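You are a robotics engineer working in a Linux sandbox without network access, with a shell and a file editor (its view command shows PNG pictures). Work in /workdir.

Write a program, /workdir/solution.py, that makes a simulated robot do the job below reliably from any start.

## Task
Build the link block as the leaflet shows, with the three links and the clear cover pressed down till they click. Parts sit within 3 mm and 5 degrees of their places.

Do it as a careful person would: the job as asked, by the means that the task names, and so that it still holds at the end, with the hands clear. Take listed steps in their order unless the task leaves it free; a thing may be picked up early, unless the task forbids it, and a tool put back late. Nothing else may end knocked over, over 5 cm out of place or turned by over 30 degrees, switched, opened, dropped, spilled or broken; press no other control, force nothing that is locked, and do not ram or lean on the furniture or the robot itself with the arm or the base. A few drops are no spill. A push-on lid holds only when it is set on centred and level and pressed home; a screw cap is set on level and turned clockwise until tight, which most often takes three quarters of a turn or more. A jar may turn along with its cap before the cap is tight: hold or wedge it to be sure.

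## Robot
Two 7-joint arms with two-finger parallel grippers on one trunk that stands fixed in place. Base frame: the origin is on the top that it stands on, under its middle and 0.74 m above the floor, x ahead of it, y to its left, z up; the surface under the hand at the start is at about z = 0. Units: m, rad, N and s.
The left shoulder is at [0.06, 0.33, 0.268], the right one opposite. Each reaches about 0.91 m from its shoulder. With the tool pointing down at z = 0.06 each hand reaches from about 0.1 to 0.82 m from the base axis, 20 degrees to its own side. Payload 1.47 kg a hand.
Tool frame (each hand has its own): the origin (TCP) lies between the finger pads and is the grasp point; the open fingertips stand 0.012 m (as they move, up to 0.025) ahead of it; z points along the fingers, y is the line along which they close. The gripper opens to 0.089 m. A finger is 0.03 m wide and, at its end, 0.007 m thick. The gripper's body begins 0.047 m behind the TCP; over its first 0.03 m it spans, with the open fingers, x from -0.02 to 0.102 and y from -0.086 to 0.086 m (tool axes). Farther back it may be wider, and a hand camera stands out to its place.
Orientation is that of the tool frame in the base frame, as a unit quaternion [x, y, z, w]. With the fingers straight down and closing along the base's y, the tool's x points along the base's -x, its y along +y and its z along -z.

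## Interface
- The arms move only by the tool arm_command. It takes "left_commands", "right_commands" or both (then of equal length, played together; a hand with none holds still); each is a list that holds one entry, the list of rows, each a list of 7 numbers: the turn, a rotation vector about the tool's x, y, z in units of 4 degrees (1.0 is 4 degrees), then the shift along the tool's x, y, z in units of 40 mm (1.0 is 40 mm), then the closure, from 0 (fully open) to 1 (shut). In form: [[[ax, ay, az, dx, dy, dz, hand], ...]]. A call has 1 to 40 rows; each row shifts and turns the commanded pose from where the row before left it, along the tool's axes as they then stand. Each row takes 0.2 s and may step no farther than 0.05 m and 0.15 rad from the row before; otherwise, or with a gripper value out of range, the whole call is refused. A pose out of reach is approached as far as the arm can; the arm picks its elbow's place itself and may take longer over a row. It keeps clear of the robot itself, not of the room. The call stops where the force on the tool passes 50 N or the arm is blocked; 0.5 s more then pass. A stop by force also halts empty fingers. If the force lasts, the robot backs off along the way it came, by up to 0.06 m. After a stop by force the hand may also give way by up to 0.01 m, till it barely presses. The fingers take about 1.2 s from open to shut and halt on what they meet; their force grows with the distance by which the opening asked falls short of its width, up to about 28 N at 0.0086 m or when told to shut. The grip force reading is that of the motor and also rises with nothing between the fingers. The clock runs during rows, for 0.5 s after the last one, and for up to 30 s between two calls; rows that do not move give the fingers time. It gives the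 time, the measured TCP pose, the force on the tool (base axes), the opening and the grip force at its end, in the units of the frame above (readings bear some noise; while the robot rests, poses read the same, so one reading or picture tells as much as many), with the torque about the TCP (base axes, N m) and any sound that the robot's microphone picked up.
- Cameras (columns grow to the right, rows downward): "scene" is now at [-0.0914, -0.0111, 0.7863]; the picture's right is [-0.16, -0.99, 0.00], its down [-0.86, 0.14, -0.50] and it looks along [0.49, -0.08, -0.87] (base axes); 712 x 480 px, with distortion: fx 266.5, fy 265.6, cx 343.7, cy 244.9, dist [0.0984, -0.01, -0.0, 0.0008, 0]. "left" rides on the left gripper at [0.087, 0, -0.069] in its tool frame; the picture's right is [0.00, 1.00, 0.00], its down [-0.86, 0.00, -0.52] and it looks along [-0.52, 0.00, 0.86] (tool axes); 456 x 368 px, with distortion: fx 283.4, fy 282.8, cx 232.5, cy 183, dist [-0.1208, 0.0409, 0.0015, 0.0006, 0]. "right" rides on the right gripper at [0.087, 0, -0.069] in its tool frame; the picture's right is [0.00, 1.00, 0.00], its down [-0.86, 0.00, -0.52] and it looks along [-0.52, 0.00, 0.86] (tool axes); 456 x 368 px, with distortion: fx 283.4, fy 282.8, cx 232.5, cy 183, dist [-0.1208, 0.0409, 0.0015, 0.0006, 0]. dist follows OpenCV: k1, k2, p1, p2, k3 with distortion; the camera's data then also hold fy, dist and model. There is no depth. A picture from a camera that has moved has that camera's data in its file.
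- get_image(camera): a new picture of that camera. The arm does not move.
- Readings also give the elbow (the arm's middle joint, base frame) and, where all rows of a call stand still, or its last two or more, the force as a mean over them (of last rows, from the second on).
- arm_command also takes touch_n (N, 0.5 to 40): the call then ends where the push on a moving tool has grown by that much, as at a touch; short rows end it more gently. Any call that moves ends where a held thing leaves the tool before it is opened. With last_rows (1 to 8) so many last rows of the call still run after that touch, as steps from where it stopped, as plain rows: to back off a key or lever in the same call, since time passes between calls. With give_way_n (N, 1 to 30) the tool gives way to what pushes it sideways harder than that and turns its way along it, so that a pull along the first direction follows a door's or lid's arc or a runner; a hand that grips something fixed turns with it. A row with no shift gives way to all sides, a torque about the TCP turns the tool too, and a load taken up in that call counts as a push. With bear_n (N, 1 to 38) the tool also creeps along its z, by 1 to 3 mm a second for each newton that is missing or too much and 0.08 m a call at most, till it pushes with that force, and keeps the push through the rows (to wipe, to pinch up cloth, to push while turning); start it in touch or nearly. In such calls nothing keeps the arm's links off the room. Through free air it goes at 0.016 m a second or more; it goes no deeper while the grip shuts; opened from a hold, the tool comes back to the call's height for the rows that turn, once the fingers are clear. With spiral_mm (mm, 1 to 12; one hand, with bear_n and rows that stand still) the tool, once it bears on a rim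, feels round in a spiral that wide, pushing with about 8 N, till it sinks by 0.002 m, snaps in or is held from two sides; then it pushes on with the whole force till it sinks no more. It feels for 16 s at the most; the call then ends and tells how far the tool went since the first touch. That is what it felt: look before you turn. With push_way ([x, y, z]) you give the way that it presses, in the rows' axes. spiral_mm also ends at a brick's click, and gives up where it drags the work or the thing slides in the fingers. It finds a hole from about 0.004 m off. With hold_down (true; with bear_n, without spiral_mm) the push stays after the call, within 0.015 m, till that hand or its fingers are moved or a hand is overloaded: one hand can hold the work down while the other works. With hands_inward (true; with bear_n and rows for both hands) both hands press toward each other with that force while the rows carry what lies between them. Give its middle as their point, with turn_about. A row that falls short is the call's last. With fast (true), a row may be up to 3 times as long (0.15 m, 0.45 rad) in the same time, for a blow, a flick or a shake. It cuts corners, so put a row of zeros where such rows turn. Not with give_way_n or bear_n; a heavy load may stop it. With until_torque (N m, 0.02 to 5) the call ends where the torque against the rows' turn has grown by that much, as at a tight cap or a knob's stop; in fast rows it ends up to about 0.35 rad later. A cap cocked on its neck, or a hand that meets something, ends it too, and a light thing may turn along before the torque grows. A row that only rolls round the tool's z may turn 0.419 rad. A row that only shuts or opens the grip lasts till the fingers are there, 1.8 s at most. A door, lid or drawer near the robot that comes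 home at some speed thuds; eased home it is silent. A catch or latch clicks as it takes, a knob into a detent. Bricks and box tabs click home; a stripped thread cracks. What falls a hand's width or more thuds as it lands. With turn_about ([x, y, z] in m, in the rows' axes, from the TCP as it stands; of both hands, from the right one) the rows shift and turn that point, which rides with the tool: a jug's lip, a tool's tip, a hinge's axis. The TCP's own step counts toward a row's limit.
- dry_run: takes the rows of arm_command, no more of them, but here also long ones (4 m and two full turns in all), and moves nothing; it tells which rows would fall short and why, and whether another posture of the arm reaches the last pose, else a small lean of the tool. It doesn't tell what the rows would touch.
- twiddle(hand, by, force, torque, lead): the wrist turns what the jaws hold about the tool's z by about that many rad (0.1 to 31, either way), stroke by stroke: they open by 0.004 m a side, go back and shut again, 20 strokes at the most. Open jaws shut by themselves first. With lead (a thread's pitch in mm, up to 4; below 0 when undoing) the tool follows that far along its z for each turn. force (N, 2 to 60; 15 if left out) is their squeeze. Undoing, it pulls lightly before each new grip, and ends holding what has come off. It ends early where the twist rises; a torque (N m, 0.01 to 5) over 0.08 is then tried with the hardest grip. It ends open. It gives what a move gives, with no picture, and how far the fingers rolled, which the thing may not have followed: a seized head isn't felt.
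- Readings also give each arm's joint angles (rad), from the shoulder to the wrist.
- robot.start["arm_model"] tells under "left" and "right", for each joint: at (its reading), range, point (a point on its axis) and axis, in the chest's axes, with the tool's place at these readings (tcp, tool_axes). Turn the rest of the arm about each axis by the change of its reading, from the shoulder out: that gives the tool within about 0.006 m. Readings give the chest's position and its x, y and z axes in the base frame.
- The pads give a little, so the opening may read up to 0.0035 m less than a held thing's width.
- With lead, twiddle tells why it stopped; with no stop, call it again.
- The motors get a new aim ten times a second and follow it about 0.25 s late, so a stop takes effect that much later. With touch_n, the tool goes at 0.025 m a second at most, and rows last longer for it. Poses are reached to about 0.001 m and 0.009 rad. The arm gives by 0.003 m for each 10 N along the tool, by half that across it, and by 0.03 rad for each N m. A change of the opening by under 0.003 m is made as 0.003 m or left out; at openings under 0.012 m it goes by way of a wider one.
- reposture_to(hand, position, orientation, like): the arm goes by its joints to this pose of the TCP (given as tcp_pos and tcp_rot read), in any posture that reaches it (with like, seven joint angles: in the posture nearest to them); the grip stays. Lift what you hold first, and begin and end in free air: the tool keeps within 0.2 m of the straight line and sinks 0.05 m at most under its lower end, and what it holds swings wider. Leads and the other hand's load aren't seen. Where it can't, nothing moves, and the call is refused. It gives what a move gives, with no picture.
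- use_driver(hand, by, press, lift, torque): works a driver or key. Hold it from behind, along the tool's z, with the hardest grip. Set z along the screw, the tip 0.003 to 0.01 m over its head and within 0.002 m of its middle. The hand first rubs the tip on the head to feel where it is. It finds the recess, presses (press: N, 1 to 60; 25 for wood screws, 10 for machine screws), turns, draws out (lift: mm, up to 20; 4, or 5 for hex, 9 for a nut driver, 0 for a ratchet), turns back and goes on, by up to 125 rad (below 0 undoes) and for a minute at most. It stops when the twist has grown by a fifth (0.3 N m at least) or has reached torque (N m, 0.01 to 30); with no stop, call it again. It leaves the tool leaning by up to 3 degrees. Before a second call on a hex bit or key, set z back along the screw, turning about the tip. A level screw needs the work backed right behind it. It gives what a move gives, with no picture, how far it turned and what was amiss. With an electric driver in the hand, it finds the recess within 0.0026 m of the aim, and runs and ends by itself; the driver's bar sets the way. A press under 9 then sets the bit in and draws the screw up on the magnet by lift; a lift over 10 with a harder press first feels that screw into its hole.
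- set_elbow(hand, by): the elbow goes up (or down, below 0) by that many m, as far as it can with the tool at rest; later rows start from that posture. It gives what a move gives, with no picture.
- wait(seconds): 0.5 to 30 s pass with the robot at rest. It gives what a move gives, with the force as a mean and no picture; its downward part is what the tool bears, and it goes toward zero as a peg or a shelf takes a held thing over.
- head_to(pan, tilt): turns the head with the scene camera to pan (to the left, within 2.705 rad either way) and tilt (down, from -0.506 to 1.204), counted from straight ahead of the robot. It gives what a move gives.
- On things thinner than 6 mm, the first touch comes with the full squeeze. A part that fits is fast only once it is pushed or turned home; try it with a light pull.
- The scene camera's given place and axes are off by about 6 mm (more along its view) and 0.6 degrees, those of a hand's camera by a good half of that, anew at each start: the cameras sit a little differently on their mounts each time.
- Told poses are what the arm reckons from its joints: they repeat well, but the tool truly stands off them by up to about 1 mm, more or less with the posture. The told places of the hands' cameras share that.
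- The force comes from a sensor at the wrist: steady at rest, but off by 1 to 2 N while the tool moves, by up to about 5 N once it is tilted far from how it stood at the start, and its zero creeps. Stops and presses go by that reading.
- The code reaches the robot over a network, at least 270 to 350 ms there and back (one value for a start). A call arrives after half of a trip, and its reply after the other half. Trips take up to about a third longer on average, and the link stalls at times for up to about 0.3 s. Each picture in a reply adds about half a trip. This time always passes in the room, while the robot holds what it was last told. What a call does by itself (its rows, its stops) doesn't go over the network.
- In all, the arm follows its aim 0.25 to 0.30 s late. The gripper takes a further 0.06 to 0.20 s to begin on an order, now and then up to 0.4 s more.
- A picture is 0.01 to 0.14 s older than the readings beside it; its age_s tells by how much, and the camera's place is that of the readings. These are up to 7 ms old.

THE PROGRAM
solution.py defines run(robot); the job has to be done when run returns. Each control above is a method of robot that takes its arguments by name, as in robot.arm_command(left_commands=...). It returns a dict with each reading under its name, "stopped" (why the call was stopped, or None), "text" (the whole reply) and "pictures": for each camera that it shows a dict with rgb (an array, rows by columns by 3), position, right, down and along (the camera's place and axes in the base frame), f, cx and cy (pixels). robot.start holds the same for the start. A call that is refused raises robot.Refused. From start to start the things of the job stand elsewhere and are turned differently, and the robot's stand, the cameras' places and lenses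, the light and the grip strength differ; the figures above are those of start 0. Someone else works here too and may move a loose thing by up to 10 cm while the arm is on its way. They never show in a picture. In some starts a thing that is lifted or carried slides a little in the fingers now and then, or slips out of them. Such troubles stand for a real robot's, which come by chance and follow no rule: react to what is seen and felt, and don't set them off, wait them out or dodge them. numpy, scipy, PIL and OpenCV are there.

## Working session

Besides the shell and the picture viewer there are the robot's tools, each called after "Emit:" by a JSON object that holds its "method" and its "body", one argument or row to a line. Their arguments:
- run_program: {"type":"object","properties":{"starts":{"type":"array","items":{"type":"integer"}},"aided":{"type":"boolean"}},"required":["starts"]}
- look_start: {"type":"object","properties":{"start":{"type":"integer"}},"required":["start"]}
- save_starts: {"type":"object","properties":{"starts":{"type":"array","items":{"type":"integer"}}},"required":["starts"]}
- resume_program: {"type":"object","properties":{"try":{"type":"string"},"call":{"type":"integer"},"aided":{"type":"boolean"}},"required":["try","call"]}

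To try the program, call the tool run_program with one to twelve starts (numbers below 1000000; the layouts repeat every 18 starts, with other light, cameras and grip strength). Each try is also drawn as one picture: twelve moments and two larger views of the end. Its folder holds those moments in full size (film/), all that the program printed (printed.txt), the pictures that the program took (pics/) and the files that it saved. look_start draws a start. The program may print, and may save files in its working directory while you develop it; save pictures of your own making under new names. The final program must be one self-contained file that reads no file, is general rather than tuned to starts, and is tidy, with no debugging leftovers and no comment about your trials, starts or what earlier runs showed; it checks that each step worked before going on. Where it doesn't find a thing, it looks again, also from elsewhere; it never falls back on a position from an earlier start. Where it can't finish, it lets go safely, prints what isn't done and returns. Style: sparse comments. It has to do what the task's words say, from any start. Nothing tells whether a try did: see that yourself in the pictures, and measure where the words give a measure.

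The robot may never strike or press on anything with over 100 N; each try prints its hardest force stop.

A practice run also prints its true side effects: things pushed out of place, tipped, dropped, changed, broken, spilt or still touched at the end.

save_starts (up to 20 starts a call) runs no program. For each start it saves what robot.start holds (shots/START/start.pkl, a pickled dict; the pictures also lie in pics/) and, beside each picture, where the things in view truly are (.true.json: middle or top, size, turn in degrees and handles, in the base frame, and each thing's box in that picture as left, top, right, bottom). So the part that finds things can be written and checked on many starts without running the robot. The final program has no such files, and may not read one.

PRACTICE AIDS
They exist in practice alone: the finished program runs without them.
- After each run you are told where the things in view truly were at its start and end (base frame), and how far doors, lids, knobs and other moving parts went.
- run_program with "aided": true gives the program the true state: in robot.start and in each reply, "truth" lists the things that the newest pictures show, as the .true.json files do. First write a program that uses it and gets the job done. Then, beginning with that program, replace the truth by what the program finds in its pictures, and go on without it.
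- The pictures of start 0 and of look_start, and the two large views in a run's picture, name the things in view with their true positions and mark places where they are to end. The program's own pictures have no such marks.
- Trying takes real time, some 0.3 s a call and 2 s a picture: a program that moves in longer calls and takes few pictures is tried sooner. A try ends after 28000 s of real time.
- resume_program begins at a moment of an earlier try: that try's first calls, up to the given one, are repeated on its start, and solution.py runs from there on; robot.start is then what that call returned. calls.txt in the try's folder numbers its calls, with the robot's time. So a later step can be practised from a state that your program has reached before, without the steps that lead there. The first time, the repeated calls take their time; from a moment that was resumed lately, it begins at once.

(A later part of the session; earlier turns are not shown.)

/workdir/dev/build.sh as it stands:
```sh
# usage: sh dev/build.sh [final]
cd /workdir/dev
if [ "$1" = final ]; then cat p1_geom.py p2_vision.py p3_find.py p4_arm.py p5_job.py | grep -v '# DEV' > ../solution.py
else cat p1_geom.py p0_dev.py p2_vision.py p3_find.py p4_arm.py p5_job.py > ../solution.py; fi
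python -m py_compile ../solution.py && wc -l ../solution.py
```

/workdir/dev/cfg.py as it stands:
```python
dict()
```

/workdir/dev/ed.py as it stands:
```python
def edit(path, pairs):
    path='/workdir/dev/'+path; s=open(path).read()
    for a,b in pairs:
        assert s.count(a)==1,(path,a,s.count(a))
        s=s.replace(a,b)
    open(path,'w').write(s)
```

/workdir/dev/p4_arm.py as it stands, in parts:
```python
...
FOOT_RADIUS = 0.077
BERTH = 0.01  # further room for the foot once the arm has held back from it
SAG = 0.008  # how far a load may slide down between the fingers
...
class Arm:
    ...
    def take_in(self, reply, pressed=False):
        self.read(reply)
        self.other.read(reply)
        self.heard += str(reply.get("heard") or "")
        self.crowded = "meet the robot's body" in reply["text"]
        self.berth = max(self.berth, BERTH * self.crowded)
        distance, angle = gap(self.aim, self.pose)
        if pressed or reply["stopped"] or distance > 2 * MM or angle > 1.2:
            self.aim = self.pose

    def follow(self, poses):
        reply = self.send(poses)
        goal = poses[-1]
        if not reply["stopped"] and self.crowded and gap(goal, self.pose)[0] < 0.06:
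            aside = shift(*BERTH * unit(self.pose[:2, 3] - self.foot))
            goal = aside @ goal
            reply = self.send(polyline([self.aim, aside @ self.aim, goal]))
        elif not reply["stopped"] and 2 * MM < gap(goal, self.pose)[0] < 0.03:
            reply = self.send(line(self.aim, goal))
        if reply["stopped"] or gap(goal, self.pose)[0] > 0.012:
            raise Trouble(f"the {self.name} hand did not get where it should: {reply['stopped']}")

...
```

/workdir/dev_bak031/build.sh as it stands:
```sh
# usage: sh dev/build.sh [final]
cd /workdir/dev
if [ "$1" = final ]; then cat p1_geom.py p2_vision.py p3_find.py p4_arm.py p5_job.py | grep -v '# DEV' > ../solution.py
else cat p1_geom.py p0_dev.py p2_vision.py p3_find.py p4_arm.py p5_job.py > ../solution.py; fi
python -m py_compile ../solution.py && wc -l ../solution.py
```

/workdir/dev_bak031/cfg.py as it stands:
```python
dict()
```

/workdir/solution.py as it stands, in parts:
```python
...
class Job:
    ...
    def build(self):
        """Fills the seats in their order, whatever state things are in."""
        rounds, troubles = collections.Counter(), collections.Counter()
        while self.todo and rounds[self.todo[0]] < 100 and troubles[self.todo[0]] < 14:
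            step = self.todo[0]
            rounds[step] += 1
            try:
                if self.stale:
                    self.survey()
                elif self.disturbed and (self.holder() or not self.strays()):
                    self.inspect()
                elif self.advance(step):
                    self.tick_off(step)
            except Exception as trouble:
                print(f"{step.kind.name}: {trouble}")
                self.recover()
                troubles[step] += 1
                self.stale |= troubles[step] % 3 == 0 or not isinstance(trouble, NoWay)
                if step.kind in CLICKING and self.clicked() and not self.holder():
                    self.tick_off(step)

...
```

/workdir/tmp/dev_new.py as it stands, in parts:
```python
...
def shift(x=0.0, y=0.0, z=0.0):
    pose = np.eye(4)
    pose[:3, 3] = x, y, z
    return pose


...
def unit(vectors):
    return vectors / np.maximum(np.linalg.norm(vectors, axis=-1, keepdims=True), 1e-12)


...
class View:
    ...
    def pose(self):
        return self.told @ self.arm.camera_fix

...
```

```bash
cd /workdir; echo "dict(fitted=5)" > dev/cfg.py; sh dev/build.sh; sed -i 's/while self.todo and rounds\[self.todo\[0\]\] < 100 and troubles\[self.todo\[0\]\] < 14:/while len(self.fitted) < 6 and rounds[self.todo[0]] < 100 and troubles[self.todo[0]] < 6:/' solution.py; grep -n "while len(self.fitted)" solution.py
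```

```text
2080 ../solution.py
2035:        while len(self.fitted) < 6 and rounds[self.todo[0]] < 100 and troubles[self.todo[0]] < 6:
```

Emit:
{"method": "resume_program", "body": {
  "try": "041_start4002",
  "call": 126
}}

```text
start 4002: the program ran to its end; ended at 1249 s after 324 calls; force stops 0; side effects: none; picture: runs/044_start4002/film.png
truly, at the start (base frame, m): link block base middle [0.236, 0.032, 0.014], turned 28.0 degrees; large fork terminal middle [0.165, 0.361, 0.025], turned 101.0 degrees; large fork terminal middle [0.168, 0.191, 0.025], turned 90.0 degrees; large fork terminal middle [0.271, 0.156, 0.025], turned -15.0 degrees; large fork terminal middle [0.166, 0.269, 0.025], turned 167.0 degrees; blue barrier middle [0.238, -0.257, 0.041], turned -86.0 degrees; blue barrier middle [0.244, -0.346, 0.041], turned -86.0 degrees; copper link middle [0.336, 0.376, 0.022], turned -90.0 degrees; copper link middle [0.336, 0.301, 0.022], turned -90.0 degrees; copper link middle [0.404, 0.213, 0.007], turned 170.0 degrees; clear cover middle [0.385, -0.347, 0.062], turned -156.0 degrees; link block leaflet middle [0.548, -0.006, 0.133], turned -88.0 degrees; black parts board middle [0.28, 0.3, 0.009], turned -90.0 degrees
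truly, at the end (base frame, m): link block base middle [0.236, 0.032, 0.014], turned 28.0 degrees; large fork terminal middle [0.247, 0.012, 0.037], turned 118.0 degrees; large fork terminal middle [0.292, 0.037, 0.037], turned -62.0 degrees; large fork terminal middle [0.271, 0.075, 0.037], turned 118.0 degrees; large fork terminal middle [0.226, 0.051, 0.037], turned 118.0 degrees; large fork terminal middle [0.18, 0.027, 0.037], turned -62.0 degrees; large fork terminal middle [0.201, -0.012, 0.037], turned 118.0 degrees; blue barrier middle [0.238, -0.257, 0.041], turned -86.0 degrees; blue barrier middle [0.244, -0.346, 0.041], turned -86.0 degrees; copper link middle [0.335, 0.376, 0.022], turned -90.0 degrees; copper link middle [0.335, 0.301, 0.022], turned -90.0 degrees; copper link middle [0.404, 0.213, 0.007], turned 170.0 degrees; clear cover middle [0.385, -0.347, 0.062], turned -156.0 degrees; duster middle [0.271, -0.534, 0.017], its own corners [[0.335, -0.604, 0.001], [0.371, -0.527, 0.009], [0.181, -0.489, 0.001], [0.21, -0.626, 0.001]], 27% lying open; black parts board middle [0.293, -0.299, 0.009], turned -86.0 degrees; black parts board middle [0.279, 0.3, 0.009], turned -90.0 degrees
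terminal: the fingers did not close right on the terminal
terminal: the fingers did not close right on the terminal
terminal: the left hand did not get where it should: stopped in row 1 (left hand): the held thing left the tool; the commanded pose is now the measured one
Not fitted: link, link, link, barrier, barrier, cover
```

```bash
cd /workdir; cp tmp/final_041.py solution.py; echo "dict()" > dev/cfg.py; cut -c1-260 runs/044_start4002/notes.txt; grep -n "meet the robot" runs/044_start4002/log.txt | cut -c1-330
```

```text
30/364 calibrated right [-4.4  0.9 -2.3] [0.21, 0.27, -0.11] 3 0.71
37/384 calibrated left [0.8 0.3 2.7] [0.12, -0.2, 0.0] 3 0.74
37/384 label 2.51
37/384   base (-0.2 -0.2 0.0|0.0 0.0 0.0) 0.74
37/384 survey [('t?', np.float64(1.15), [142.0, 368.0, 7.0], 90), ('l?', np.float64(1.51), [404.0, 213.0, 7.0], 90), ('l', np.float64(1.35), [335.0, 301.0, 22.0], 0), ('l', np.float64(1.3), [335.0, 376.0, 22.0], 0), ('b', np.float64(1.61), [238.0, -256.0, 41.0
43/424 inspect 3
43/424   base (0.3 0.2 0.0|0.0 0.0 -0.0) 0.7
43/424   seated (0.1 0.1 -0.3|0.0 0.0 -0.5) 1.54
43/424   seated (0.1 0.1 -0.6|0.0 0.0 0.5) 1.56
43/424   seated (0.0 -0.0 -0.7|0.0 0.0 -0.3) 1.49
43/424   seated (-0.0 0.0 -0.2|0.0 0.0 0.5) 1.54
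43/424   seated (0.2 -0.0 -0.6|0.0 0.0 -0.1) 1.55
50/445   examined terminal 2 1.37 ('(-0.0 -0.3 -0.0|0.0 0.0 -0.3)', [142.0, 368.0, 7.0], [-0.0, 1.0, 0.0])
50/445 take terminal left S14-n[0, 6, 19] [142. 368.   7.]
53/458   part (0.3 -0.2 0.6|1.1 0.2 -0.2) 1.44
56/463   grip w 0.0 (0.2 0.3 -13.5|-0.2 0.0 -0.3) [ 0.4 -0.1  0.8]
58/465 TROUBLE the fingers did not close right on the terminal 
84/524   base (-0.4 -0.5 0.0|0.0 0.0 0.1) 0.73
84/524 survey [('t?', np.float64(1.12), [143.0, 368.0, 7.0], 90), ('l?', np.float64(1.46), [404.0, 213.0, 7.0], 90), ('l', np.float64(1.34), [335.0, 301.0, 22.0], 0), ('l', np.float64(1.27), [335.0, 376.0, 24.0], 4), ('b', np.float64(1.65), [244.0, -346.0, 41.
91/570 inspect 3
91/570   base (0.3 0.5 0.0|0.0 0.0 -0.0) 0.68
91/570   seated (0.1 0.0 -0.3|0.0 0.0 -0.4) 1.53
91/570   seated (0.1 0.1 -0.7|0.0 0.0 0.4) 1.52
91/570   seated (0.1 0.1 -0.5|0.0 0.0 -0.4) 1.49
91/570   seated (-0.1 -0.1 -0.2|0.0 0.0 0.2) 1.5
91/570   seated (0.1 -0.0 -0.2|0.0 0.0 -0.7) 1.53
97/587   examined terminal 3 1.37 ('(-0.5 -1.2 0.0|-0.0 0.0 -1.5)', [142.0, 368.0, 7.0], [-0.0, 1.0, -0.0])
97/587 drag left [171.6 366.4  38.3] [171.6 436.4  38.3] [-0.67, 0.0, -0.74]
126/661   base (-0.1 -0.2 0.0|0.0 0.0 0.0) 0.71
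126/661 survey [('t?', np.float64(1.25), [141.0, 386.0, 7.0], 90), ('l?', np.float64(1.49), [404.0, 213.0, 7.0], 90), ('l', np.float64(1.33), [335.0, 301.0, 22.0], 0), ('l', np.float64(1.26), [335.0, 376.0, 22.0], 0), ('b', np.float64(1.64), [238.0, -256.0, 41
133/704 inspect 3
133/704   base (0.1 0.1 0.0|0.0 0.0 -0.0) 0.7
133/704   seated (0.1 0.1 -0.1|0.0 0.0 -0.3) 1.53
133/704   seated (0.1 0.1 -0.2|0.0 0.0 0.5) 1.51
133/704   seated (-0.1 0.0 -0.5|0.0 0.0 -1.2) 1.49
133/704   seated (-0.0 -0.0 -0.4|0.0 0.0 0.1) 1.53
133/704   seated (0.1 -0.2 -0.2|0.0 0.0 -0.4) 1.5
140/726   examined terminal 3 1.33 ('(-0.8 -3.4 0.0|0.0 -0.0 -4.7)', [141.0, 384.0, 7.0], [-1.0, 0.0, 0.0])
140/726 take terminal right S14+/-30 [141. 384.   7.]
145/741   part (-1.4 -0.3 0.0|-0.0 -0.0 0.2) 1.52
148/747   grip w 0.0 (0.0 -0.3 -21.4|-0.0 -0.0 -0.1) [ 0.2  0.  -0.1]
150/750 TROUBLE the fingers did not close right on the terminal 
175/818   base (-0.3 -0.2 0.0|0.0 0.0 0.0) 0.73
175/818 survey [('t?', np.float64(1.27), [141.0, 385.0, 7.0], 90), ('l?', np.float64(1.5), [404.0, 213.0, 7.0], 90), ('l', np.float64(1.33), [335.0, 301.0, 22.0], 0), ('l', np.float64(1.26), [335.0, 376.0, 22.0], 0), ('b', np.float64(1.61), [238.0, -256.0, 41.
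182/860 inspect 3
182/860   base (0.3 0.3 0.0|0.0 0.0 -0.0) 0.71
182/860   seated (0.1 0.1 -0.4|0.0 0.0 -0.8) 1.56
182/860   seated (0.1 0.1 -0.6|0.0 0.0 0.2) 1.47
182/860   seated (-0.0 -0.0 -0.5|0.0 0.0 -1.0) 1.51
182/860   seated (-0.0 0.0 -0.3|0.0 0.0 0.4) 1.54
182/860   seated (0.1 0.0 -0.3|0.0 0.0 -0.6) 1.53
188/878   examined terminal 3 1.32 ('(-0.3 -1.3 -0.0|0.0 0.0 -1.4)', [141.0, 384.0, 7.0], [-1.0, 0.0, 0.0])
188/878 drag left [149.1 392.5  37.1] [149.1 462.5  37.1] [-0.47, -0.47, -0.74]
214/948   base (-0.3 -0.4 0.0|0.0 0.0 0.1) 0.7
214/948 survey [('t?', np.float64(1.19), [139.0, 395.0, 7.0], 90), ('l?', np.float64(1.44), [404.0, 213.0, 7.0], 90), ('l', np.float64(1.31), [335.0, 301.0, 22.0], 0), ('l', np.float64(1.25), [335.0, 376.0, 22.0], 0), ('b', np.float64(1.63), [244.0, -346.0, 41
221/987 inspect 3
221/987   base (0.3 0.3 0.0|0.0 0.0 -0.1) 0.71
221/987   seated (0.0 0.1 -0.2|0.0 0.0 -0.3) 1.46
221/987   seated (0.1 0.1 -0.4|0.0 0.0 0.3) 1.45
221/987   seated (0.0 0.1 -0.4|0.0 0.0 -1.1) 1.5
221/987   seated (-0.1 -0.0 -0.1|0.0 0.0 -0.0) 1.48
221/987   seated (0.0 -0.0 -0.5|0.0 0.0 -0.9) 1.53
222/987 REFUSED [1.99, -0.63, -0.93, 2.63, -0.58, 1.01, -2.72] [-1.26, -1.5, 0.48, 3.1, 0.48, 1.54, 1.91]
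229/1009   examined terminal 3 1.45 ('(-1.0 -2.8 0.0|-0.0 -0.0 -3.4)', [139.0, 393.0, 7.0], [-1.0, 0.0, -0.0])
229/1009 take terminal left S14-n[-6, 0, 19] [139. 393.   7.]
232/1021   part (0.3 0.1 0.7|0.7 -0.7 0.0) 1.41
235/1027   grip w 14.8 (-0.7 -0.2 -0.3|-0.2 0.0 0.3) [1.8 0.1 0.7]
236/1028 set down left [385.  124.7  30.6] [-0.0, -0.71, -0.71]
237/1029 TROUBLE the left hand did not get where it should: stopped in row 1 (left hand): the held thing left the tool; the commanded pose is now the measured one 
262/1085   base (-0.2 -0.2 0.0|0.0 0.0 0.0) 0.73
262/1085 survey [('t?', np.float64(1.19), [150.0, 382.0, 7.0], 90), ('l?', np.float64(1.49), [404.0, 213.0, 7.0], 90), ('l', np.float64(1.31), [335.0, 301.0, 22.0], 0), ('l', np.float64(1.29), [335.0, 376.0, 22.0], 0), ('b', np.float64(1.62), [238.0, -256.0, 4
269/1124 inspect 3
269/1124   base (0.3 0.4 0.0|0.0 0.0 -0.0) 0.69
269/1124   seated (0.1 0.1 -0.3|0.0 0.0 -0.2) 1.51
269/1124   seated (0.1 0.1 -0.6|0.0 0.0 0.6) 1.45
269/1124   seated (-0.0 0.1 -0.4|0.0 0.0 -1.1) 1.51
269/1124   seated (-0.1 0.0 -0.5|0.0 0.0 -0.1) 1.5
269/1124   seated (0.1 -0.0 -0.5|0.0 0.0 -0.7) 1.54
275/1141   examined terminal 3 1.31 ('(0.6 0.2 0.0|47.7 -76.3 4.0)', [148.0, 381.0, 7.0], [-1.0, 0.0, -0.0])
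275/1141 take terminal left S50-n[-3, 12, 25] [148. 381.   7.]
278/1151   part (-0.1 0.1 0.4|0.5 -1.4 -0.3) 1.36
281/1157   grip w 50.0 (-0.8 -0.2 -0.4|-0.1 -0.1 0.4) [ 1.8 -0.4  0.1]
283/1160 set down left [438.8 350.   30.5] [-0.5, 0.0, -0.86]
285/1166   touch -0.0
294/1186   examined terminal 3 1.35 ('(0.1 1.3 0.0|0.0 0.0 0.6)', [440.0, 351.0, 7.0], [-1.0, 0.0, 0.0])
294/1186 take terminal left S14- [440. 351.   7.]
297/1196   part (-0.2 -0.0 0.5|-0.0 -1.4 -0.3) 1.4
300/1201   grip w 14.8 (0.1 0.4 0.1|-0.2 0.0 0.3) [ 1.6 -0.4 -0.2]
301/1203 meeting cost 1.62 grip T16- [360. 150. 140.] [0.0, -0.71, -0.71]
307/1216   offered (0.3 -0.4 1.0|0.2 0.1 0.5)
310/1223   grip w 16.0 (0.2 0.1 -0.2|-0.1 0.0 0.0) [-0.6  0.6 -0.2]
315/1231   base (-0.8 -0.8 0.0|0.0 0.0 0.0) 0.61
317/1236   above (0.3 -0.1 -0.3|0.3 -0.3 -0.1)
318/1238   touch -0.6 (0.5 0.8 -0.6|-0.2 0.0 0.0) [-0.8 -0.6  6.8]
322/1242   base (-0.2 -0.2 0.0|0.0 0.0 -0.0) 0.54
322/1242   seated (-0.2 -0.2 1.7|0.0 0.0 -1.6) 1.42
55:55 arm_command {'left_commands': '8 rows sum [-0.05, 0.04, 0.01, 0.01, -0.01, 0.88] c=0.75', 'touch_n': 7} t=461.3 [173.9 356.   41.2] q[-1.0, -0.12, 1.14, 2.85, -0.08, 1.12, 2.96] w=22.0 F[ 0.5 -0.1  0.7] left hand out of reach, approached as far as the arm can: row 6 (row 6: the arm would meet the robot's body; short by 0.0
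147:147 arm_command {'right_commands': '7 rows sum [0.0, 0.01, 0.02, 0.02, 0.01, 0.86] c=0.66', 'touch_n': 7} t=744.9 [168.9 372.2  50.1] q[1.23, 1.05, 0.08, 1.02, 0.52, 1.08, 1.41] w=30.8 F[0.2 0.  0. ] right hand out of reach, approached as far as the arm can: row 4 (row 4: the arm would meet the robot's body; short by 0.005 m
282:282 arm_command {'left_commands': '1 rows sum [0.0, 0.0, 0.0, -0.54, 0.01, -0.99] c=1.00'} t=1158.4 [146.2 380.   41.1] q[-0.64, -0.47, 0.1, 3.09, 0.08, 1.02, -0.04] w=50.0 F[ 2.  -0.3 -0.7] left hand out of reach, approached as far as the arm can: row 1 (row 1: the arm would meet the robot's body; short by 0.034 m and 0.0 r
```

View /workdir/runs/044_start4002/film.png

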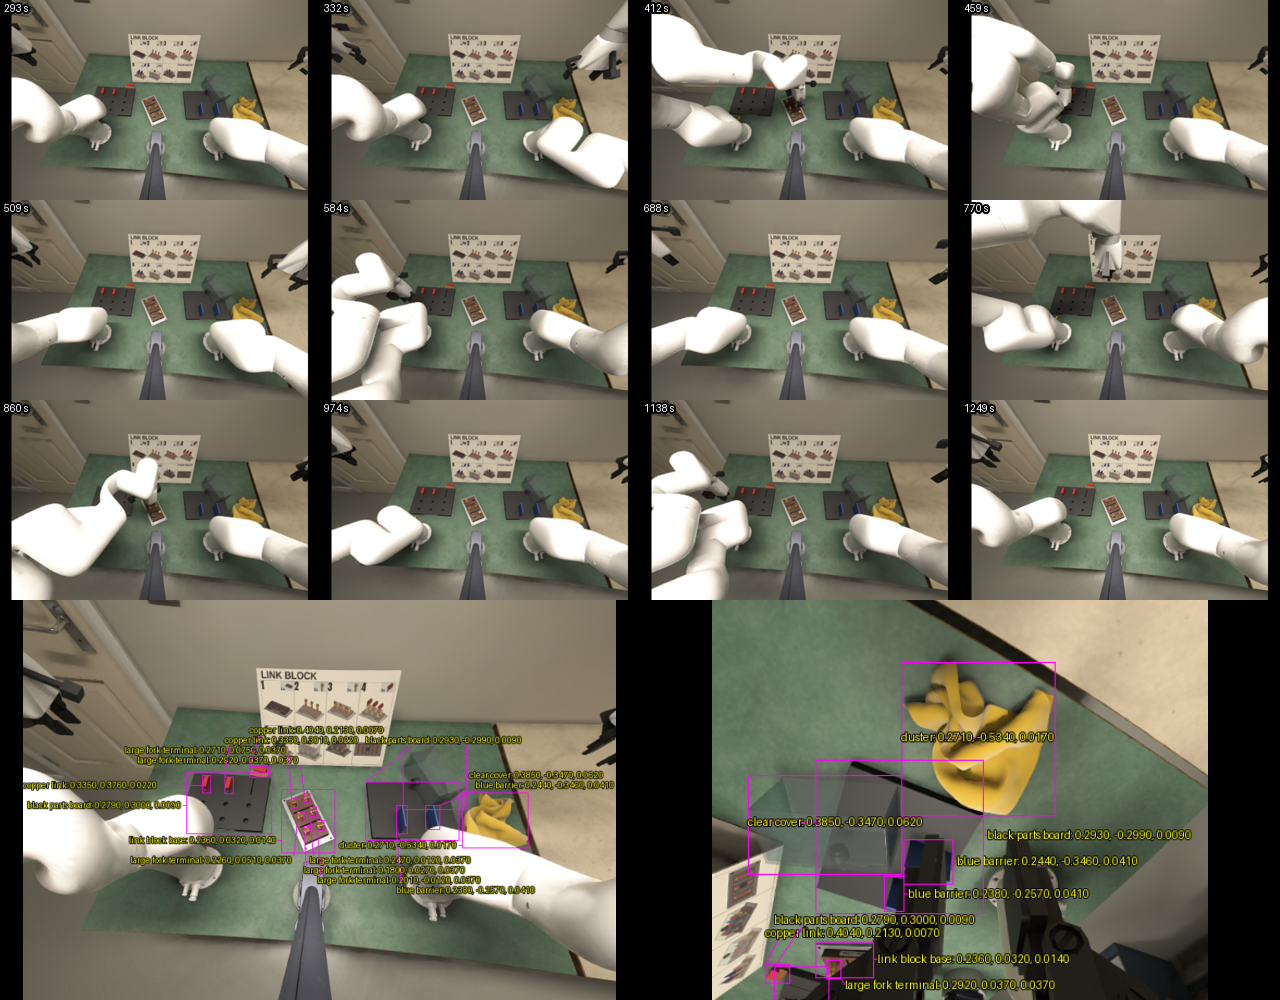

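```bash
cd /workdir/dev; python - <<'E'
from ed import edit
edit('p4_arm.py',[('''        self.berth = max(self.berth, BERTH * self.crowded)
''','''        if self.crowded:
            self.berth = self.other.berth = BERTH
'''),('''            aside = shift(*BERTH * unit(self.pose[:2, 3] - self.foot))
''','''            away = min((self.pose[:2, 3] - arm.foot for arm in (self, self.other)), key=np.linalg.norm)
            aside = shift(*BERTH * unit(away))
'''),('BERTH = 0.01  # further room for the foot once the arm has held back from it','BERTH = 0.01  # further room for the feet once an arm has held back from one')])
E
cd /workdir; sh dev/build.sh; cp solution.py tmp/dev_new.py; cp tmp/final_041.py solution.py; export SOL=/workdir/tmp/dev_new.py; time sh dev/t2.sh dev/mc3.py "[0,70,96,1,2,3,4,5,6,7,8,9,10,11,12,13,14,15]"; sh dev/t2.sh dev/fake.py "[11,9,3,2]"; sed -n 1,135p dev/p1_geom.py
```

```text
2082 ../solution.py
OK   0 L6 terminal at [142.0, 367.0] r 90 rel yaw 136 foot -11 cpu 9 shorts 1 drag short drag tL:S14+/-30 tR:T16+ 
OK   96 L14 terminal at [169.0, 343.0] r 110 rel yaw 170 foot 6 cpu 3 shorts 1 tL:S16-n[-8, 0, 45] tL:S14+ tR:T16+ 
OK   2 L14 terminal at [147.0, 385.0] r 103 rel yaw 36 foot -1 cpu 8 shorts 1 drag short drag tL:S14+/30 tR:T16- 
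OK   4 L11 terminal at [99.0, 420.0] r 98 rel yaw -38 foot -5 cpu 4 shorts 0 tL:S16-n[-6, 0, 31] tL:T16+ 
OK   6 L6 terminal at [144.0, 302.0] r 89 rel yaw 153 foot -16 cpu 4 shorts 1 tL:S14-n[-6, 0, 19] tL:S14- tR:T16- 
OK   8 L11 terminal at [116.0, 419.0] r 106 rel yaw -4 foot 2 cpu 4 shorts 0 tL:S16-n[-6, 0, 31] tL:T16+ 
OK   10 L14 terminal at [122.0, 254.0] r 98 rel yaw -61 foot 2 cpu 4 shorts 1 tL:S50-n[-5, -1, 25] tL:S14+ tR:T16+ 
OK   12 L9 terminal at [149.0, 246.0] r 122 rel yaw 108 foot 30 cpu 1 shorts 0 tL:S14-/30 tR:T16+ 
OK   14 L2 terminal at [139.0, 373.0] r 90 rel yaw -79 foot 1 cpu 6 shorts 2 tL:S50+n[-8, -4, 25] !the fingers  drag tL:S14-/30 tR:T16+ 
OK   70 L11 terminal at [105.0, 401.0] r 84 rel yaw 93 foot -3 cpu 5 shorts 1 tL:S50+n[-8, 2, 25] tL:S14+ tR:T16+ 
OK   1 L6 terminal at [139.0, 237.0] r 122 rel yaw 31 foot 18 cpu 0 shorts 0 tL:S14-/-30 tR:T16-/-15 
OK   3 L14 link at [121.0, 386.0] r 83 rel yaw 167 foot -15 cpu 4 shorts 3 lL:S62+n[0, 0, 13] !the left han lL:S62- lR:T14+/15 
OK   5 L11 terminal at [130.0, 432.0] r 124 rel yaw -112 foot 30 cpu 1 shorts 0 tL:S14+/-30 tR:T16+ 
OK   7 L16 link at [153.0, 404.0] r 119 rel yaw 42 foot 7 cpu 1 shorts 0 lL:S44-/-30 lL:T14+ 
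OK   9 L6 terminal at [143.0, 351.0] r 86 rel yaw -95 foot -2 cpu 4 shorts 1 tL:S50+n[-2, 1, 25] tL:S14+ tR:T16+ 
OK   11 L2 link at [154.0, 354.0] r 97 rel yaw -4 foot 0 cpu 1 shorts 3 lL:S62-/-30 !the left han lL:S62- lR:T14+/-15 
OK   13 L16 terminal at [145.0, 411.0] r 117 rel yaw 51 foot 17 cpu 5 shorts 0 tL:S16-n[-6, 0, 31] tL:T16- 
OK   15 L16 link at [149.0, 321.0] r 89 rel yaw -3 foot -8 cpu 4 shorts 0 lR:S44+n[-13, 0, 16] lR:T14-/15 
terminal: the fingers did not close right on the terminal
11 cpu 23 sim 510 swings 13 OK !the fingers  tL:S16+n[-12, 0, 30] lL:S62- cR:T27+/-45 cR:T27- []
3 cpu 18 sim 473 swings 9 OK lL:S62+/-30 cR:B2-/-35 cR:T27+/-45 cR:T27+ []
9 cpu 17 sim 486 swings 10 OK lL:B3-/-15 bR:S68-n[-4, 0, 29] cR:T27+/-45 cR:T27+ []
2 cpu 41 sim 478 swings 7 OK lL:S62- drag cL:T27+/-45 cL:T27+ []
"""Builds the link block: six fork terminals, three links, two barriers and the clear cover.

The hands' cameras find each thing by fitting its shape to the pictures. Parts that lie are stood up or passed from
hand to hand. A step counts as done only when the part shows in its seat or has clicked.
"""
import collections
import contextlib
import functools
import itertools
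import math

import cv2
import numpy as np
from scipy import ndimage
from scipy.spatial import ConvexHull
from scipy.spatial.transform import Rotation

MM = 0.001
UP = np.array([0.0, 0.0, 1.0])


class Trouble(Exception):
    """A step did not work."""


class NoWay(Trouble):
    """The arm has no clear way to a pose."""


# ---------------------------------------------------------------- poses

def shift(x=0.0, y=0.0, z=0.0):
    pose = np.eye(4)
    pose[:3, 3] = x, y, z
    return pose


def spin(vector):
    pose = np.eye(4)
    pose[:3, :3] = cv2.Rodrigues(np.asarray(vector, float))[0]
    return pose


def turn(axis, degrees):
    return spin(np.eye(3)["xyz".index(axis)] * math.radians(degrees))


def flat(x, y, z, degrees):
    return shift(x, y, z) @ turn("z", degrees)


def pointing_down(position, yaw=0.0, lean=0.0):
    """Tool pose; the camera faces along yaw, and lean swings the fingers that way too."""
    return flat(*position, yaw) @ turn("y", 180 - lean)


def raised(pose, height):
    return shift(z=height) @ pose


def backed(pose, distance):
    return pose @ shift(z=-distance)


def inverse(pose):
    out = np.eye(4)
    out[:3, :3] = pose[:3, :3].T
    out[:3, 3] = -pose[:3, :3].T @ pose[:3, 3]
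    return out


def apply(pose, points):
    return np.asarray(points) @ pose[:3, :3].T + pose[:3, 3]


def rotvec(pose):
    return Rotation.from_matrix(pose[..., :3, :3]).as_rotvec()


def heading(vector):
    return math.degrees(math.atan2(vector[1], vector[0]))


def wrap(angle, period=360.0):
    return (angle + period / 2) % period - period / 2


def angle_between(a, b):
    return math.degrees(math.acos(np.clip(np.dot(a, b), -1, 1)))


def gap(a, b):
    """Distance (m) and angle (degrees) between two poses."""
    return np.linalg.norm(a[:3, 3] - b[:3, 3]), math.degrees(np.linalg.norm(rotvec(inverse(a) @ b)))


def unit(vectors):
    return vectors / np.maximum(np.linalg.norm(vectors, axis=-1, keepdims=True), 1e-12)


def moved_planes(pose, planes):
    return planes @ inverse(pose)


# ---------------------------------------------------------------- shapes

class Solid:
    """A convex body, given by its corners in mm."""

    def __init__(self, corners, colour=None):
        self.corners = np.array(corners, float) * MM
        self.colour = colour
        hull = ConvexHull(self.corners)
        self.planes = hull.equations[np.unique(hull.equations.round(6) + 0.0, axis=0, return_index=True)[1]]
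        self.edges = []
        for i, others in enumerate(hull.neighbors):
            for j in others[others > i]:
                normals = hull.equations[[i, j], :3]
                if normals[0] @ normals[1] < 0.9999:
                    ends = sorted(set(hull.simplices[i]) & set(hull.simplices[j]))
                    self.edges.append((*self.corners[ends], *normals))


def box(x, y, z, colour=None):
    spans = [span if isinstance(span, tuple) else (-span, span) for span in (x, y, z)]
    return Solid(list(itertools.product(*spans)), colour)


def ring(x, y, z, radius, count=24):
    angles = np.arange(count) * 2 * math.pi / count
    return [(x + radius * math.cos(a), y + radius * math.sin(a), z) for a in angles]


def rectangle(x, y, z, half_x, half_y):
    return [(x + i * half_x, y + j * half_y, z) for i, j in ((-1, -1), (1, -1), (1, 1), (-1, 1))]
real	0m43.259s
user	1m7.640s
sys	0m0.414s
```

```bash
cd /workdir; cat dev/p2_vision.py dev/p3_find.py | grep -v "# DEV" | head -330
```

```text
# ---------------------------------------------------------------- the things

class Kind:
    """What one sort of thing looks like: convex solids, and marks drawn on upward faces."""

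    def __init__(self, name, solids, step, marks=(), clear=False):
        self.name, self.solids, self.clear = name, solids, clear
        self.corners = np.vstack([solid.corners for solid in solids])
        self.low, self.high = self.corners.min(0), self.corners.max(0)
        self.middle = (self.low + self.high) / 2
        self.radius = np.linalg.norm(self.high - self.middle)
        self.block = box(*zip(self.low / MM, self.high / MM)).planes
        plain = all(len(solid.planes) == 6 for solid in solids)
        self.blocks = [solid.planes for solid in solids] if plain else [self.block]
        spans = [np.linspace(a, b, math.ceil((b - a) / 0.022) + 1) for a, b in zip(self.low, self.high)]
        self.filling = np.array([(*point, 0.002) for point in itertools.product(*spans)])
        edges = [edge for solid in solids for edge in solid.edges]
        for mark in marks:
            mark = np.array(mark) * MM
            edges += [(a, b, UP, -UP) for a, b in zip(mark, np.roll(mark, 1, 0))]
        samples = []
        for a, b, first, second in edges:
            count = max(1, round(np.linalg.norm(b - a) / MM / step))
            samples += [(a + (b - a) * (i + 0.5) / count, unit(b - a), first, second) for i in range(count)]
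        self.points, self.tangents, self.first, self.second = np.array(samples).transpose(1, 0, 2)
        self.sharp = (self.first * self.second).sum(1) < 0.85


def prong(side):
    outline = ((1.6, 36), (8.2, 36), (8.2, 50), (6.3, 50), (1.6, 45.3))
    return Solid([(x, side * y, z) for x in (-6, 6) for y, z in outline], "gold")


def cylinder(radius, bottom, top, colour):
    return Solid(ring(0, 0, bottom, radius) + ring(0, 0, top, radius), colour)


HOLES = [(x, y) for y in (22, -22) for x in (-52, 0, 52)]
TERMINAL = Kind("terminal", [cylinder(7, 0.4, 34, "gold"), box(7, 8.2, (34, 36), "gold"), prong(1), prong(-1)], 1.8)
LINK = Kind("link", [box(1.5, 31, (0, 20), "copper"), box(6.8, 21.8, (18.2, 35.8), "red")], 1.6)
BARRIER = Kind("barrier", [box(2, 34, (0, 74), "blue")], 1.4)
KNOB = Kind("knob", [cylinder(13.3, 91.5, 104.3, "dark")], 4, clear=True)
COVER = Kind("cover", [box(83.1, 43.1, (0, 84)), *KNOB.solids], 4, clear=True)
OPENINGS = [ring(x, y, 28, 7.87, 12) for x, y in HOLES] + [rectangle(x, 0, 28, 2.25, 34.6) for x in (-26, 26)]
BASE = Kind("base", [box(97.4, 51.6, (0, 8.5), "silver"), box(80, 40, (8.5, 28), "brown")], 4, OPENINGS)
BOARD = Kind("board", [box(130, 100, (0, 18), "dark")], 8)
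LEAFLET = Kind("leaflet", [Solid(rectangle(0, 0, 0, 210, 97) + rectangle(0, 0, 265, 210, 2), "white")], 12)
PILLAR = Kind("pillar", [Solid(ring(0, 0, 0, 64, 12) + ring(0, 0, 260, 60, 12), "white")], 50)


def assembly(fitted):
    """The base and the parts in it as one kind of thing."""
    solids = [Solid(apply(step.pose, solid.corners) / MM, solid.colour)
              for step in fitted for solid in step.kind.solids]
    return Kind("base", BASE.solids + solids, 4, OPENINGS)


class Thing:
    def __init__(self, kind, pose, doubtful=True):
        self.kind, self.pose, self.doubtful = kind, pose, doubtful
        self.views = {}

    @property
    def middle(self):
        return apply(self.pose, self.kind.middle)

    @property
    def block(self):
        return moved_planes(self.pose, self.kind.block)

    @property
    def blocks(self):
        return [moved_planes(self.pose, planes) for planes in self.kind.blocks]

    def bodies(self, colour=None):
        """The planes of its opaque solids, or of those of one colour."""
        return [moved_planes(self.pose, solid.planes) for solid in self.kind.solids
                if solid.colour and colour in (None, solid.colour)]


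def hidden(eye, points, bodies, margin):
    """Which points lie behind or inside convex bodies that are grown by the margin."""
    out = np.zeros(len(points), bool)
    for planes in bodies:
        distance = planes[:, :3] @ eye + planes[:, 3] - margin
        rate = (points - eye) @ planes[:, :3].T
        at = -distance / np.where(abs(rate) < 1e-12, 1e-12, rate)
        out |= np.where(rate < 0, at, 0).max(1) < np.where(rate < 0, 1, at).min(1).clip(max=1)
    return out


# ---------------------------------------------------------------- pictures

def finger_solids(width):
    half, tip = width / 2 / MM, fingertip(width) / MM
    solids = []
    for side in (-1, 1):
        pad = [(x, half + y, tip - z) for x in (-15, 15) for y in (0, 7) for z in (0, 42)]
        back = [(x, half + y, tip - z) for x in (-8, 8) for y in (7, 12.5) for z in (7, 42)]
        lever = [(x, y, z) for x in (-18, 18)
                 for y, z in ((half + 1, tip - 42), (half + 19, tip - 36), (46 + 0.9 * half, tip - 72), (62, -75),
                              (6, -50))]
        solids += [Solid(np.array(corners) * (1, side, 1)) for corners in (pad, back, lever)]
    return solids


def sample(image, pixels):
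    pixels = pixels.astype(np.float32)
    return cv2.remap(image, pixels[..., 0], pixels[..., 1], cv2.INTER_LINEAR)


def ramp(value, zero, one):
    return np.clip((value - zero) / (one - zero), 0, 1)


def tints_of(rgb):
    """Each pixel's red and blue over its green, and its brightness, as logarithms."""
    level = np.log(rgb + 8)
    return np.dstack([level[..., 0] - level[..., 1], level[..., 2] - level[..., 1], level.max(2)])


def mat_tint(tints, near=None):
    """The green mat's tint in a picture: near the one given, or else near that of the greenest pixels."""
    lit = tints[(tints[..., 2] > 4) & (tints[..., 1] < 0.05)]
    if near is None:
        near = mat_tint(tints, np.median(lit[lit[:, 0] <= np.percentile(lit[:, 0], 8)], 0))
    mat = lit[np.linalg.norm(lit[:, :2] - near[:2], axis=1) < 0.08]
    return np.median(mat, 0) if mat.size > 0.03 * tints.size else near


def colour_maps(tints):
    """How much each pixel looks like each colour, from its tint over that of the mat."""
    red, blue, light = np.ascontiguousarray(tints.transpose(2, 0, 1))
    warmth = red + 0.45 * blue
    white = ramp(np.hypot(red - 0.21, blue - 0.08), 0.2, 0.12) * ramp(light, 0, 0.25)
    glare = white * ramp(light, 0.3, 0.5)
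    return {
        "gold": np.maximum(ramp(blue, -0.03, -0.18) * ramp(red, 0.08, 0.16) * ramp(warmth, 0.48, 0.36), 0.5 * glare),
        "red": ramp(red, 0.5, 0.66) * ramp(blue, -0.18, -0.08),
        "copper": np.maximum(ramp(warmth, 0.22, 0.38) * ramp(blue, 0.02, -0.08), 0.8 * glare),
        "blue": ramp(blue, 0.24, 0.36),
        "brown": ramp(red, 0.22, 0.29) * ramp(red, 0.72, 0.6) * ramp(blue, -0.15, -0.05),
        "dark": ramp(np.hypot(red - 0.17, blue - 0.15), 0.13, 0.08) * ramp(light, 0.15, -0.05),
        "black": ramp(light, -0.3, -1.2),
        "white": white}


# The colours against which a part's colour stands out.
UNLIKE = {"gold": ("brown", "silver", "red", "blue"), "copper": ("brown", "silver", "blue"),
          "red": ("brown", "silver", "gold", "copper", "blue"), "blue": ("brown", "silver", "gold", "copper", "red"),
          "black": ("brown", "silver", "gold", "copper", "red", "blue", "white")}


class View:
    """One picture of a hand's camera."""

    def __init__(self, picture, arm):
        self.arm, self.tool = arm, arm.pose
        self.told = shift(*picture["position"])
        self.told[:3, :3] = Rotation.from_matrix(
            np.array([picture[axis] for axis in ("right", "down", "along")]).T).as_matrix()
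        self.focal = np.array([picture["f"], picture.get("fy", picture["f"])])
        self.centre = np.array([picture["cx"], picture["cy"]])
        self.distortion = [*picture.get("dist", ()), 0, 0, 0, 0, 0][:5]
        self.rgb = cv2.GaussianBlur(np.asarray(picture["rgb"], np.float32), (0, 0), 0.6)
        tints = tints_of(self.rgb)
        if arm.mat is None:
            arm.mat = mat_tint(tints)
        self.colours = colour_maps(tints - mat_tint(tints, arm.mat))
        yellow = (self.colours["gold"] > 0.6).astype(np.uint8)
        blobs = ndimage.label(yellow)[0]
        wide = cv2.distanceTransform(yellow, cv2.DIST_L2, 3) > 0.017 * self.focal[0] / self.told[2, 3]
        self.cloth = np.isin(blobs, blobs[wide])
        self.colours["gold"][ndimage.binary_dilation(self.cloth, iterations=2)] = 0
        self.size = np.array(self.rgb.shape[1::-1])
        self.hand = finger_solids(arm.width)
        self.fingers = [moved_planes(arm.pose, solid.planes) for solid in self.hand]
        if gap(arm.pose, arm.other.pose)[0] < 0.35:
            self.fingers += [moved_planes(arm.other.pose, solid.planes) for solid in finger_solids(arm.other.width)]

    @property
    def pose(self):
        return self.told @ self.arm.camera_fix

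    def project(self, points):
        local = apply(inverse(self.pose), points)
        depth = np.maximum(local[..., 2], 1e-6)
        x, y = local[..., 0] / depth, local[..., 1] / depth
        k1, k2, p1, p2, k3 = self.distortion
        r2 = np.minimum(x * x + y * y, 2.0)
        scale = 1 + r2 * (k1 + r2 * (k2 + r2 * k3))
        bent = np.stack([x * scale + 2 * p1 * x * y + p2 * (r2 + 2 * x * x),
                         y * scale + p1 * (r2 + 2 * y * y) + 2 * p2 * x * y], -1)
        return np.where(r2[..., None] < 2, bent * self.focal + self.centre, -999.0)

    def inside(self, pixels, border=0):
        return ((pixels > border) & (pixels < self.size - 1 - border)).all(-1)

    def sight(self, things, colour):
        """For each pixel, how far below a height of 1 m the colour shows clear of the fingers and the things."""
        depths = np.where(self.cloth, 0, 2).astype(np.float32)
        shapes = [(0, self.tool, solid) for solid in self.hand]
        unlike = UNLIKE.get(colour, ())
        for thing in things:
            shapes += [(1 - apply(thing.pose, solid.corners)[:, 2].max() if solid.colour in unlike else 0,
                        thing.pose, solid) for solid in thing.kind.solids if solid.colour]
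        for depth, pose, solid in sorted(shapes, key=lambda shape: -shape[0]):
            ends = np.array([edge[:2] for edge in solid.edges])
            pixels = self.project(apply(pose, np.linspace(ends[:, 0], ends[:, 1], 24).reshape(-1, 3)))
            pixels = pixels[pixels[:, 0] > -999]
            if len(pixels) > 2:
                cv2.fillConvexPoly(depths, cv2.convexHull(pixels.round().astype(np.int32)), float(depth))
        return cv2.erode(depths, np.ones((5, 5)))

    def edges(self, thing, bodies, reach):
        """Points on the thing's visible edges, their pixel rates, and the picture's edges across each."""
        kind, eye = thing.kind, self.pose[:3, 3]
        sight = unit(apply(inverse(thing.pose), eye) - kind.points)
        first, second = (kind.first * sight).sum(1), (kind.second * sight).sum(1)
        facing = np.minimum(first, second) > 0.12
        if kind.clear:
            facing |= (np.maximum(first, second) < -0.12) & (kind.points[:, 2] < 0.09)
        use = np.flatnonzero((first * second < 0) | kind.sharp & facing)
        points = apply(thing.pose, kind.points[use])
        pixels = self.project(points)
        keep = self.inside(pixels, reach + 2)
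        keep[keep] = ~(hidden(eye, points[keep], thing.bodies(), -0.2 * MM)
                       | hidden(eye, points[keep], bodies, MM) | hidden(eye, points[keep], self.fingers, 1.5 * MM))
        points, pixels, use = points[keep], pixels[keep], use[keep]
        steps = np.arange(-reach - 1, reach + 1.1, 0.5)
        if not len(points):
            return points, points, *np.zeros((2, 0, len(steps) - 4))
        rates = (self.project(points[:, None] + 1e-5 * np.eye(3)) - pixels[:, None]) / 1e-5
        along = unit(np.einsum("nij,ni->nj", rates, kind.tangents[use] @ thing.pose[:3, :3].T))
        across = along[:, ::-1] * (1, -1)
        rays = pixels[:, None] + steps[:, None] * across[:, None]
        profile = sum(sample(self.rgb, rays + side * along[:, None]) for side in (-1.2, 0, 1.2)) / 3
        slope = np.linalg.norm(profile[:, 2:] - profile[:, :-2], axis=2)
        before, middle, after = slope[:, :-2], slope[:, 1:-1], slope[:, 2:]
        peak = (middle > before) & (middle >= after)
        offsets = steps[2:-2] + 0.25 * (before - after) / np.where(peak, before + after - 2 * middle, np.inf)
        faint = (1.5 + 0.012 * profile[:, 2:-2].mean(2)) * (1 if kind.clear else 2.5)
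        share = middle / (middle.max(1, keepdims=True) + 1e-6)
        strength = peak * middle ** 2 / (middle ** 2 + faint ** 2) * np.sqrt(share)
        return points, np.einsum("nij,nj->ni", rates, across), offsets, strength


def bodies_near(thing, things, colour=None):
    return [planes for other in things if other is not thing
            and np.linalg.norm(other.middle - thing.middle) < other.kind.radius + thing.kind.radius + 0.1
            for planes in other.bodies(colour)]


def support(thing, views, others=(), both_ways=False):
    """The share of the thing's edge points that meet an edge in the pictures;
    with both_ways, the lesser share of those that fix it along its x and along its y."""
    bodies = bodies_near(thing, others)
    found = [view.edges(thing, bodies, 2)[1:] for view in views]
    rates, offsets, strength = (np.vstack(column) for column in zip(*found))
    hits = (strength * np.exp(-0.5 * (offsets / 0.8) ** 2)).max(1, initial=0)
    weights = (unit(rates) @ thing.pose[:3, :2]) ** 2 if both_ways else np.ones((len(hits), 1))
    return (hits @ weights / (weights.sum(0) + 1)).min()


def refine(things, views, spread, reaches=(4, 2, 1.5), others=(), axes=np.eye(3), lens=None):
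    """Fits things to the pictures' edges. Spread (mm, degrees) tells how far each may move along and about the axes;
    lens tells the same for the views' camera."""
    spreads = np.array([spread] * len(things) + [lens or [0] * 6], float) * np.repeat([MM, math.pi / 180], 3)
    free = np.flatnonzero(spreads)
    stiffness = np.diag(spreads.ravel()[free] ** -2.0)
    total = np.zeros(len(free))
    for reach in reaches:
        rows, offsets, strengths = [], [], []
        for index, thing in enumerate(things):
            bodies = bodies_near(thing, [*things, *others])
            for view in views:
                points, rates, offset, strength = view.edges(thing, bodies, math.ceil(reach + 1))
                row = np.zeros((len(points), *spreads.shape))
                row[:, index] = np.hstack([rates @ axes, np.cross(points - thing.middle, rates) @ axes])
                camera, eye = view.pose[:3, :3], view.pose[:3, 3]
                row[:, -1] = -np.hstack([rates @ camera, np.cross(points - eye, rates) @ camera])
                rows.append(row.reshape(len(points), spreads.size)[:, free])
                offsets.append(offset)
                strengths.append(strength)
        rows, offsets, strengths = np.vstack(rows), np.vstack(offsets), np.vstack(strengths)
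        step = np.zeros(len(free))
        for width in np.geomspace(0.7, 0.35, 10) * reach:
            weights = strengths * np.exp(-0.5 * ((offsets - (rows @ step)[:, None]) / width) ** 2)
            weights /= weights.sum(1, keepdims=True) + 0.15
            normal = rows.T @ (rows * weights.sum(1)[:, None]) / 4 + stiffness
            step = np.linalg.solve(normal, rows.T @ (weights * offsets).sum(1) / 4 - stiffness @ total)
        total += step
        steps = np.zeros(spreads.shape)
        steps.flat[free] = step
        for thing, move in zip(things, steps):
            middle = thing.middle
            thing.pose = shift(*middle + axes @ move[:3]) @ spin(axes @ move[3:]) @ shift(*-middle) @ thing.pose
        if lens:
            views[0].arm.camera_fix = views[0].arm.camera_fix @ shift(*steps[-1, :3]) @ spin(steps[-1, 3:])


# ---------------------------------------------------------------- finding things

TABLE = (0.04, -0.66), (0.66, 0.56)


def cloud(xs, ys, zs):
    spans = [span if isinstance(span, tuple) else sorted({-span, span}) for span in (xs, ys, zs)]
    return list(itertools.product(*spans))


# Where each sort of thing has a colour (weights above 0) and where it has not.
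TEMPLATES = {
    TERMINAL: [("gold", 0.5, cloud(3, 3, (6, 16, 27))), ("gold", 0.5, cloud(4, 5, (38, 46))),
               ("gold", -0.5, ring(0, 0, 10, 16, 6) + ring(0, 0, 42, 17, 6))],
    LINK: [("red", 0.85, cloud(3.5, (-18, -6, 6, 18), (22, 32))), ("copper", 0.25, cloud(0, (-27, -9, 9, 27), (4, 14))),
           ("red", -0.6, cloud(13, 10, (27,)) + cloud(0, 28, (30,)) + cloud(0, 10, (11, 43)))],
    BARRIER: [("blue", 1.0, cloud(0, (-30, -10, 10, 30), (20, 45, 70))),
              ("blue", -0.5, cloud(8, 20, (72,)) + cloud(0, 41, (30, 66)) + cloud(0, 20, (82,)))],
    BASE: [("brown", 0.6, cloud((-73, -38, -13, 13, 38, 73), (-34, 0, 34), (28,))),
           ("white", 0.4, cloud(90, (-25, 0, 25), (8,)) + cloud((-60, -20, 20, 60), 47, (8,))),
           ("brown", -0.5, cloud(88, (-25, 0, 25), (28,)) + cloud((-60, -20, 20, 60), 48, (28,)))],
    BOARD: [("dark", 1.0, cloud(124, (-80, -30, 30, 80), (18,)) + cloud((-110, -55, 0, 55, 110), (-94, 0, 94), (18,))),
            ("dark", -0.8, cloud(138, (-80, -30, 30, 80), (12,)) + cloud((-110, -55, 0, 55, 110), 108, (12,)))],
    LEAFLET: [("white", 1.0, cloud((-200, -100, 0, 100, 200), (-94,), (8,)) + cloud((-200, 0, 200), (-80,), (48,))),
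              ("white", -0.8, cloud((-200, -100, 0, 100, 200), (-108,), (0,)) + cloud(222, (-90, -80), (32,)))],
    KNOB: [("black", 1.0, ring(0, 0, 93, 9, 8)), ("black", -1.0, ring(0, 0, 93, 22, 12))],
    COVER: [("lengthwise", 0.6, cloud((-72, -48, -24, 0, 24, 48, 72), 43, (0, 84))),
```

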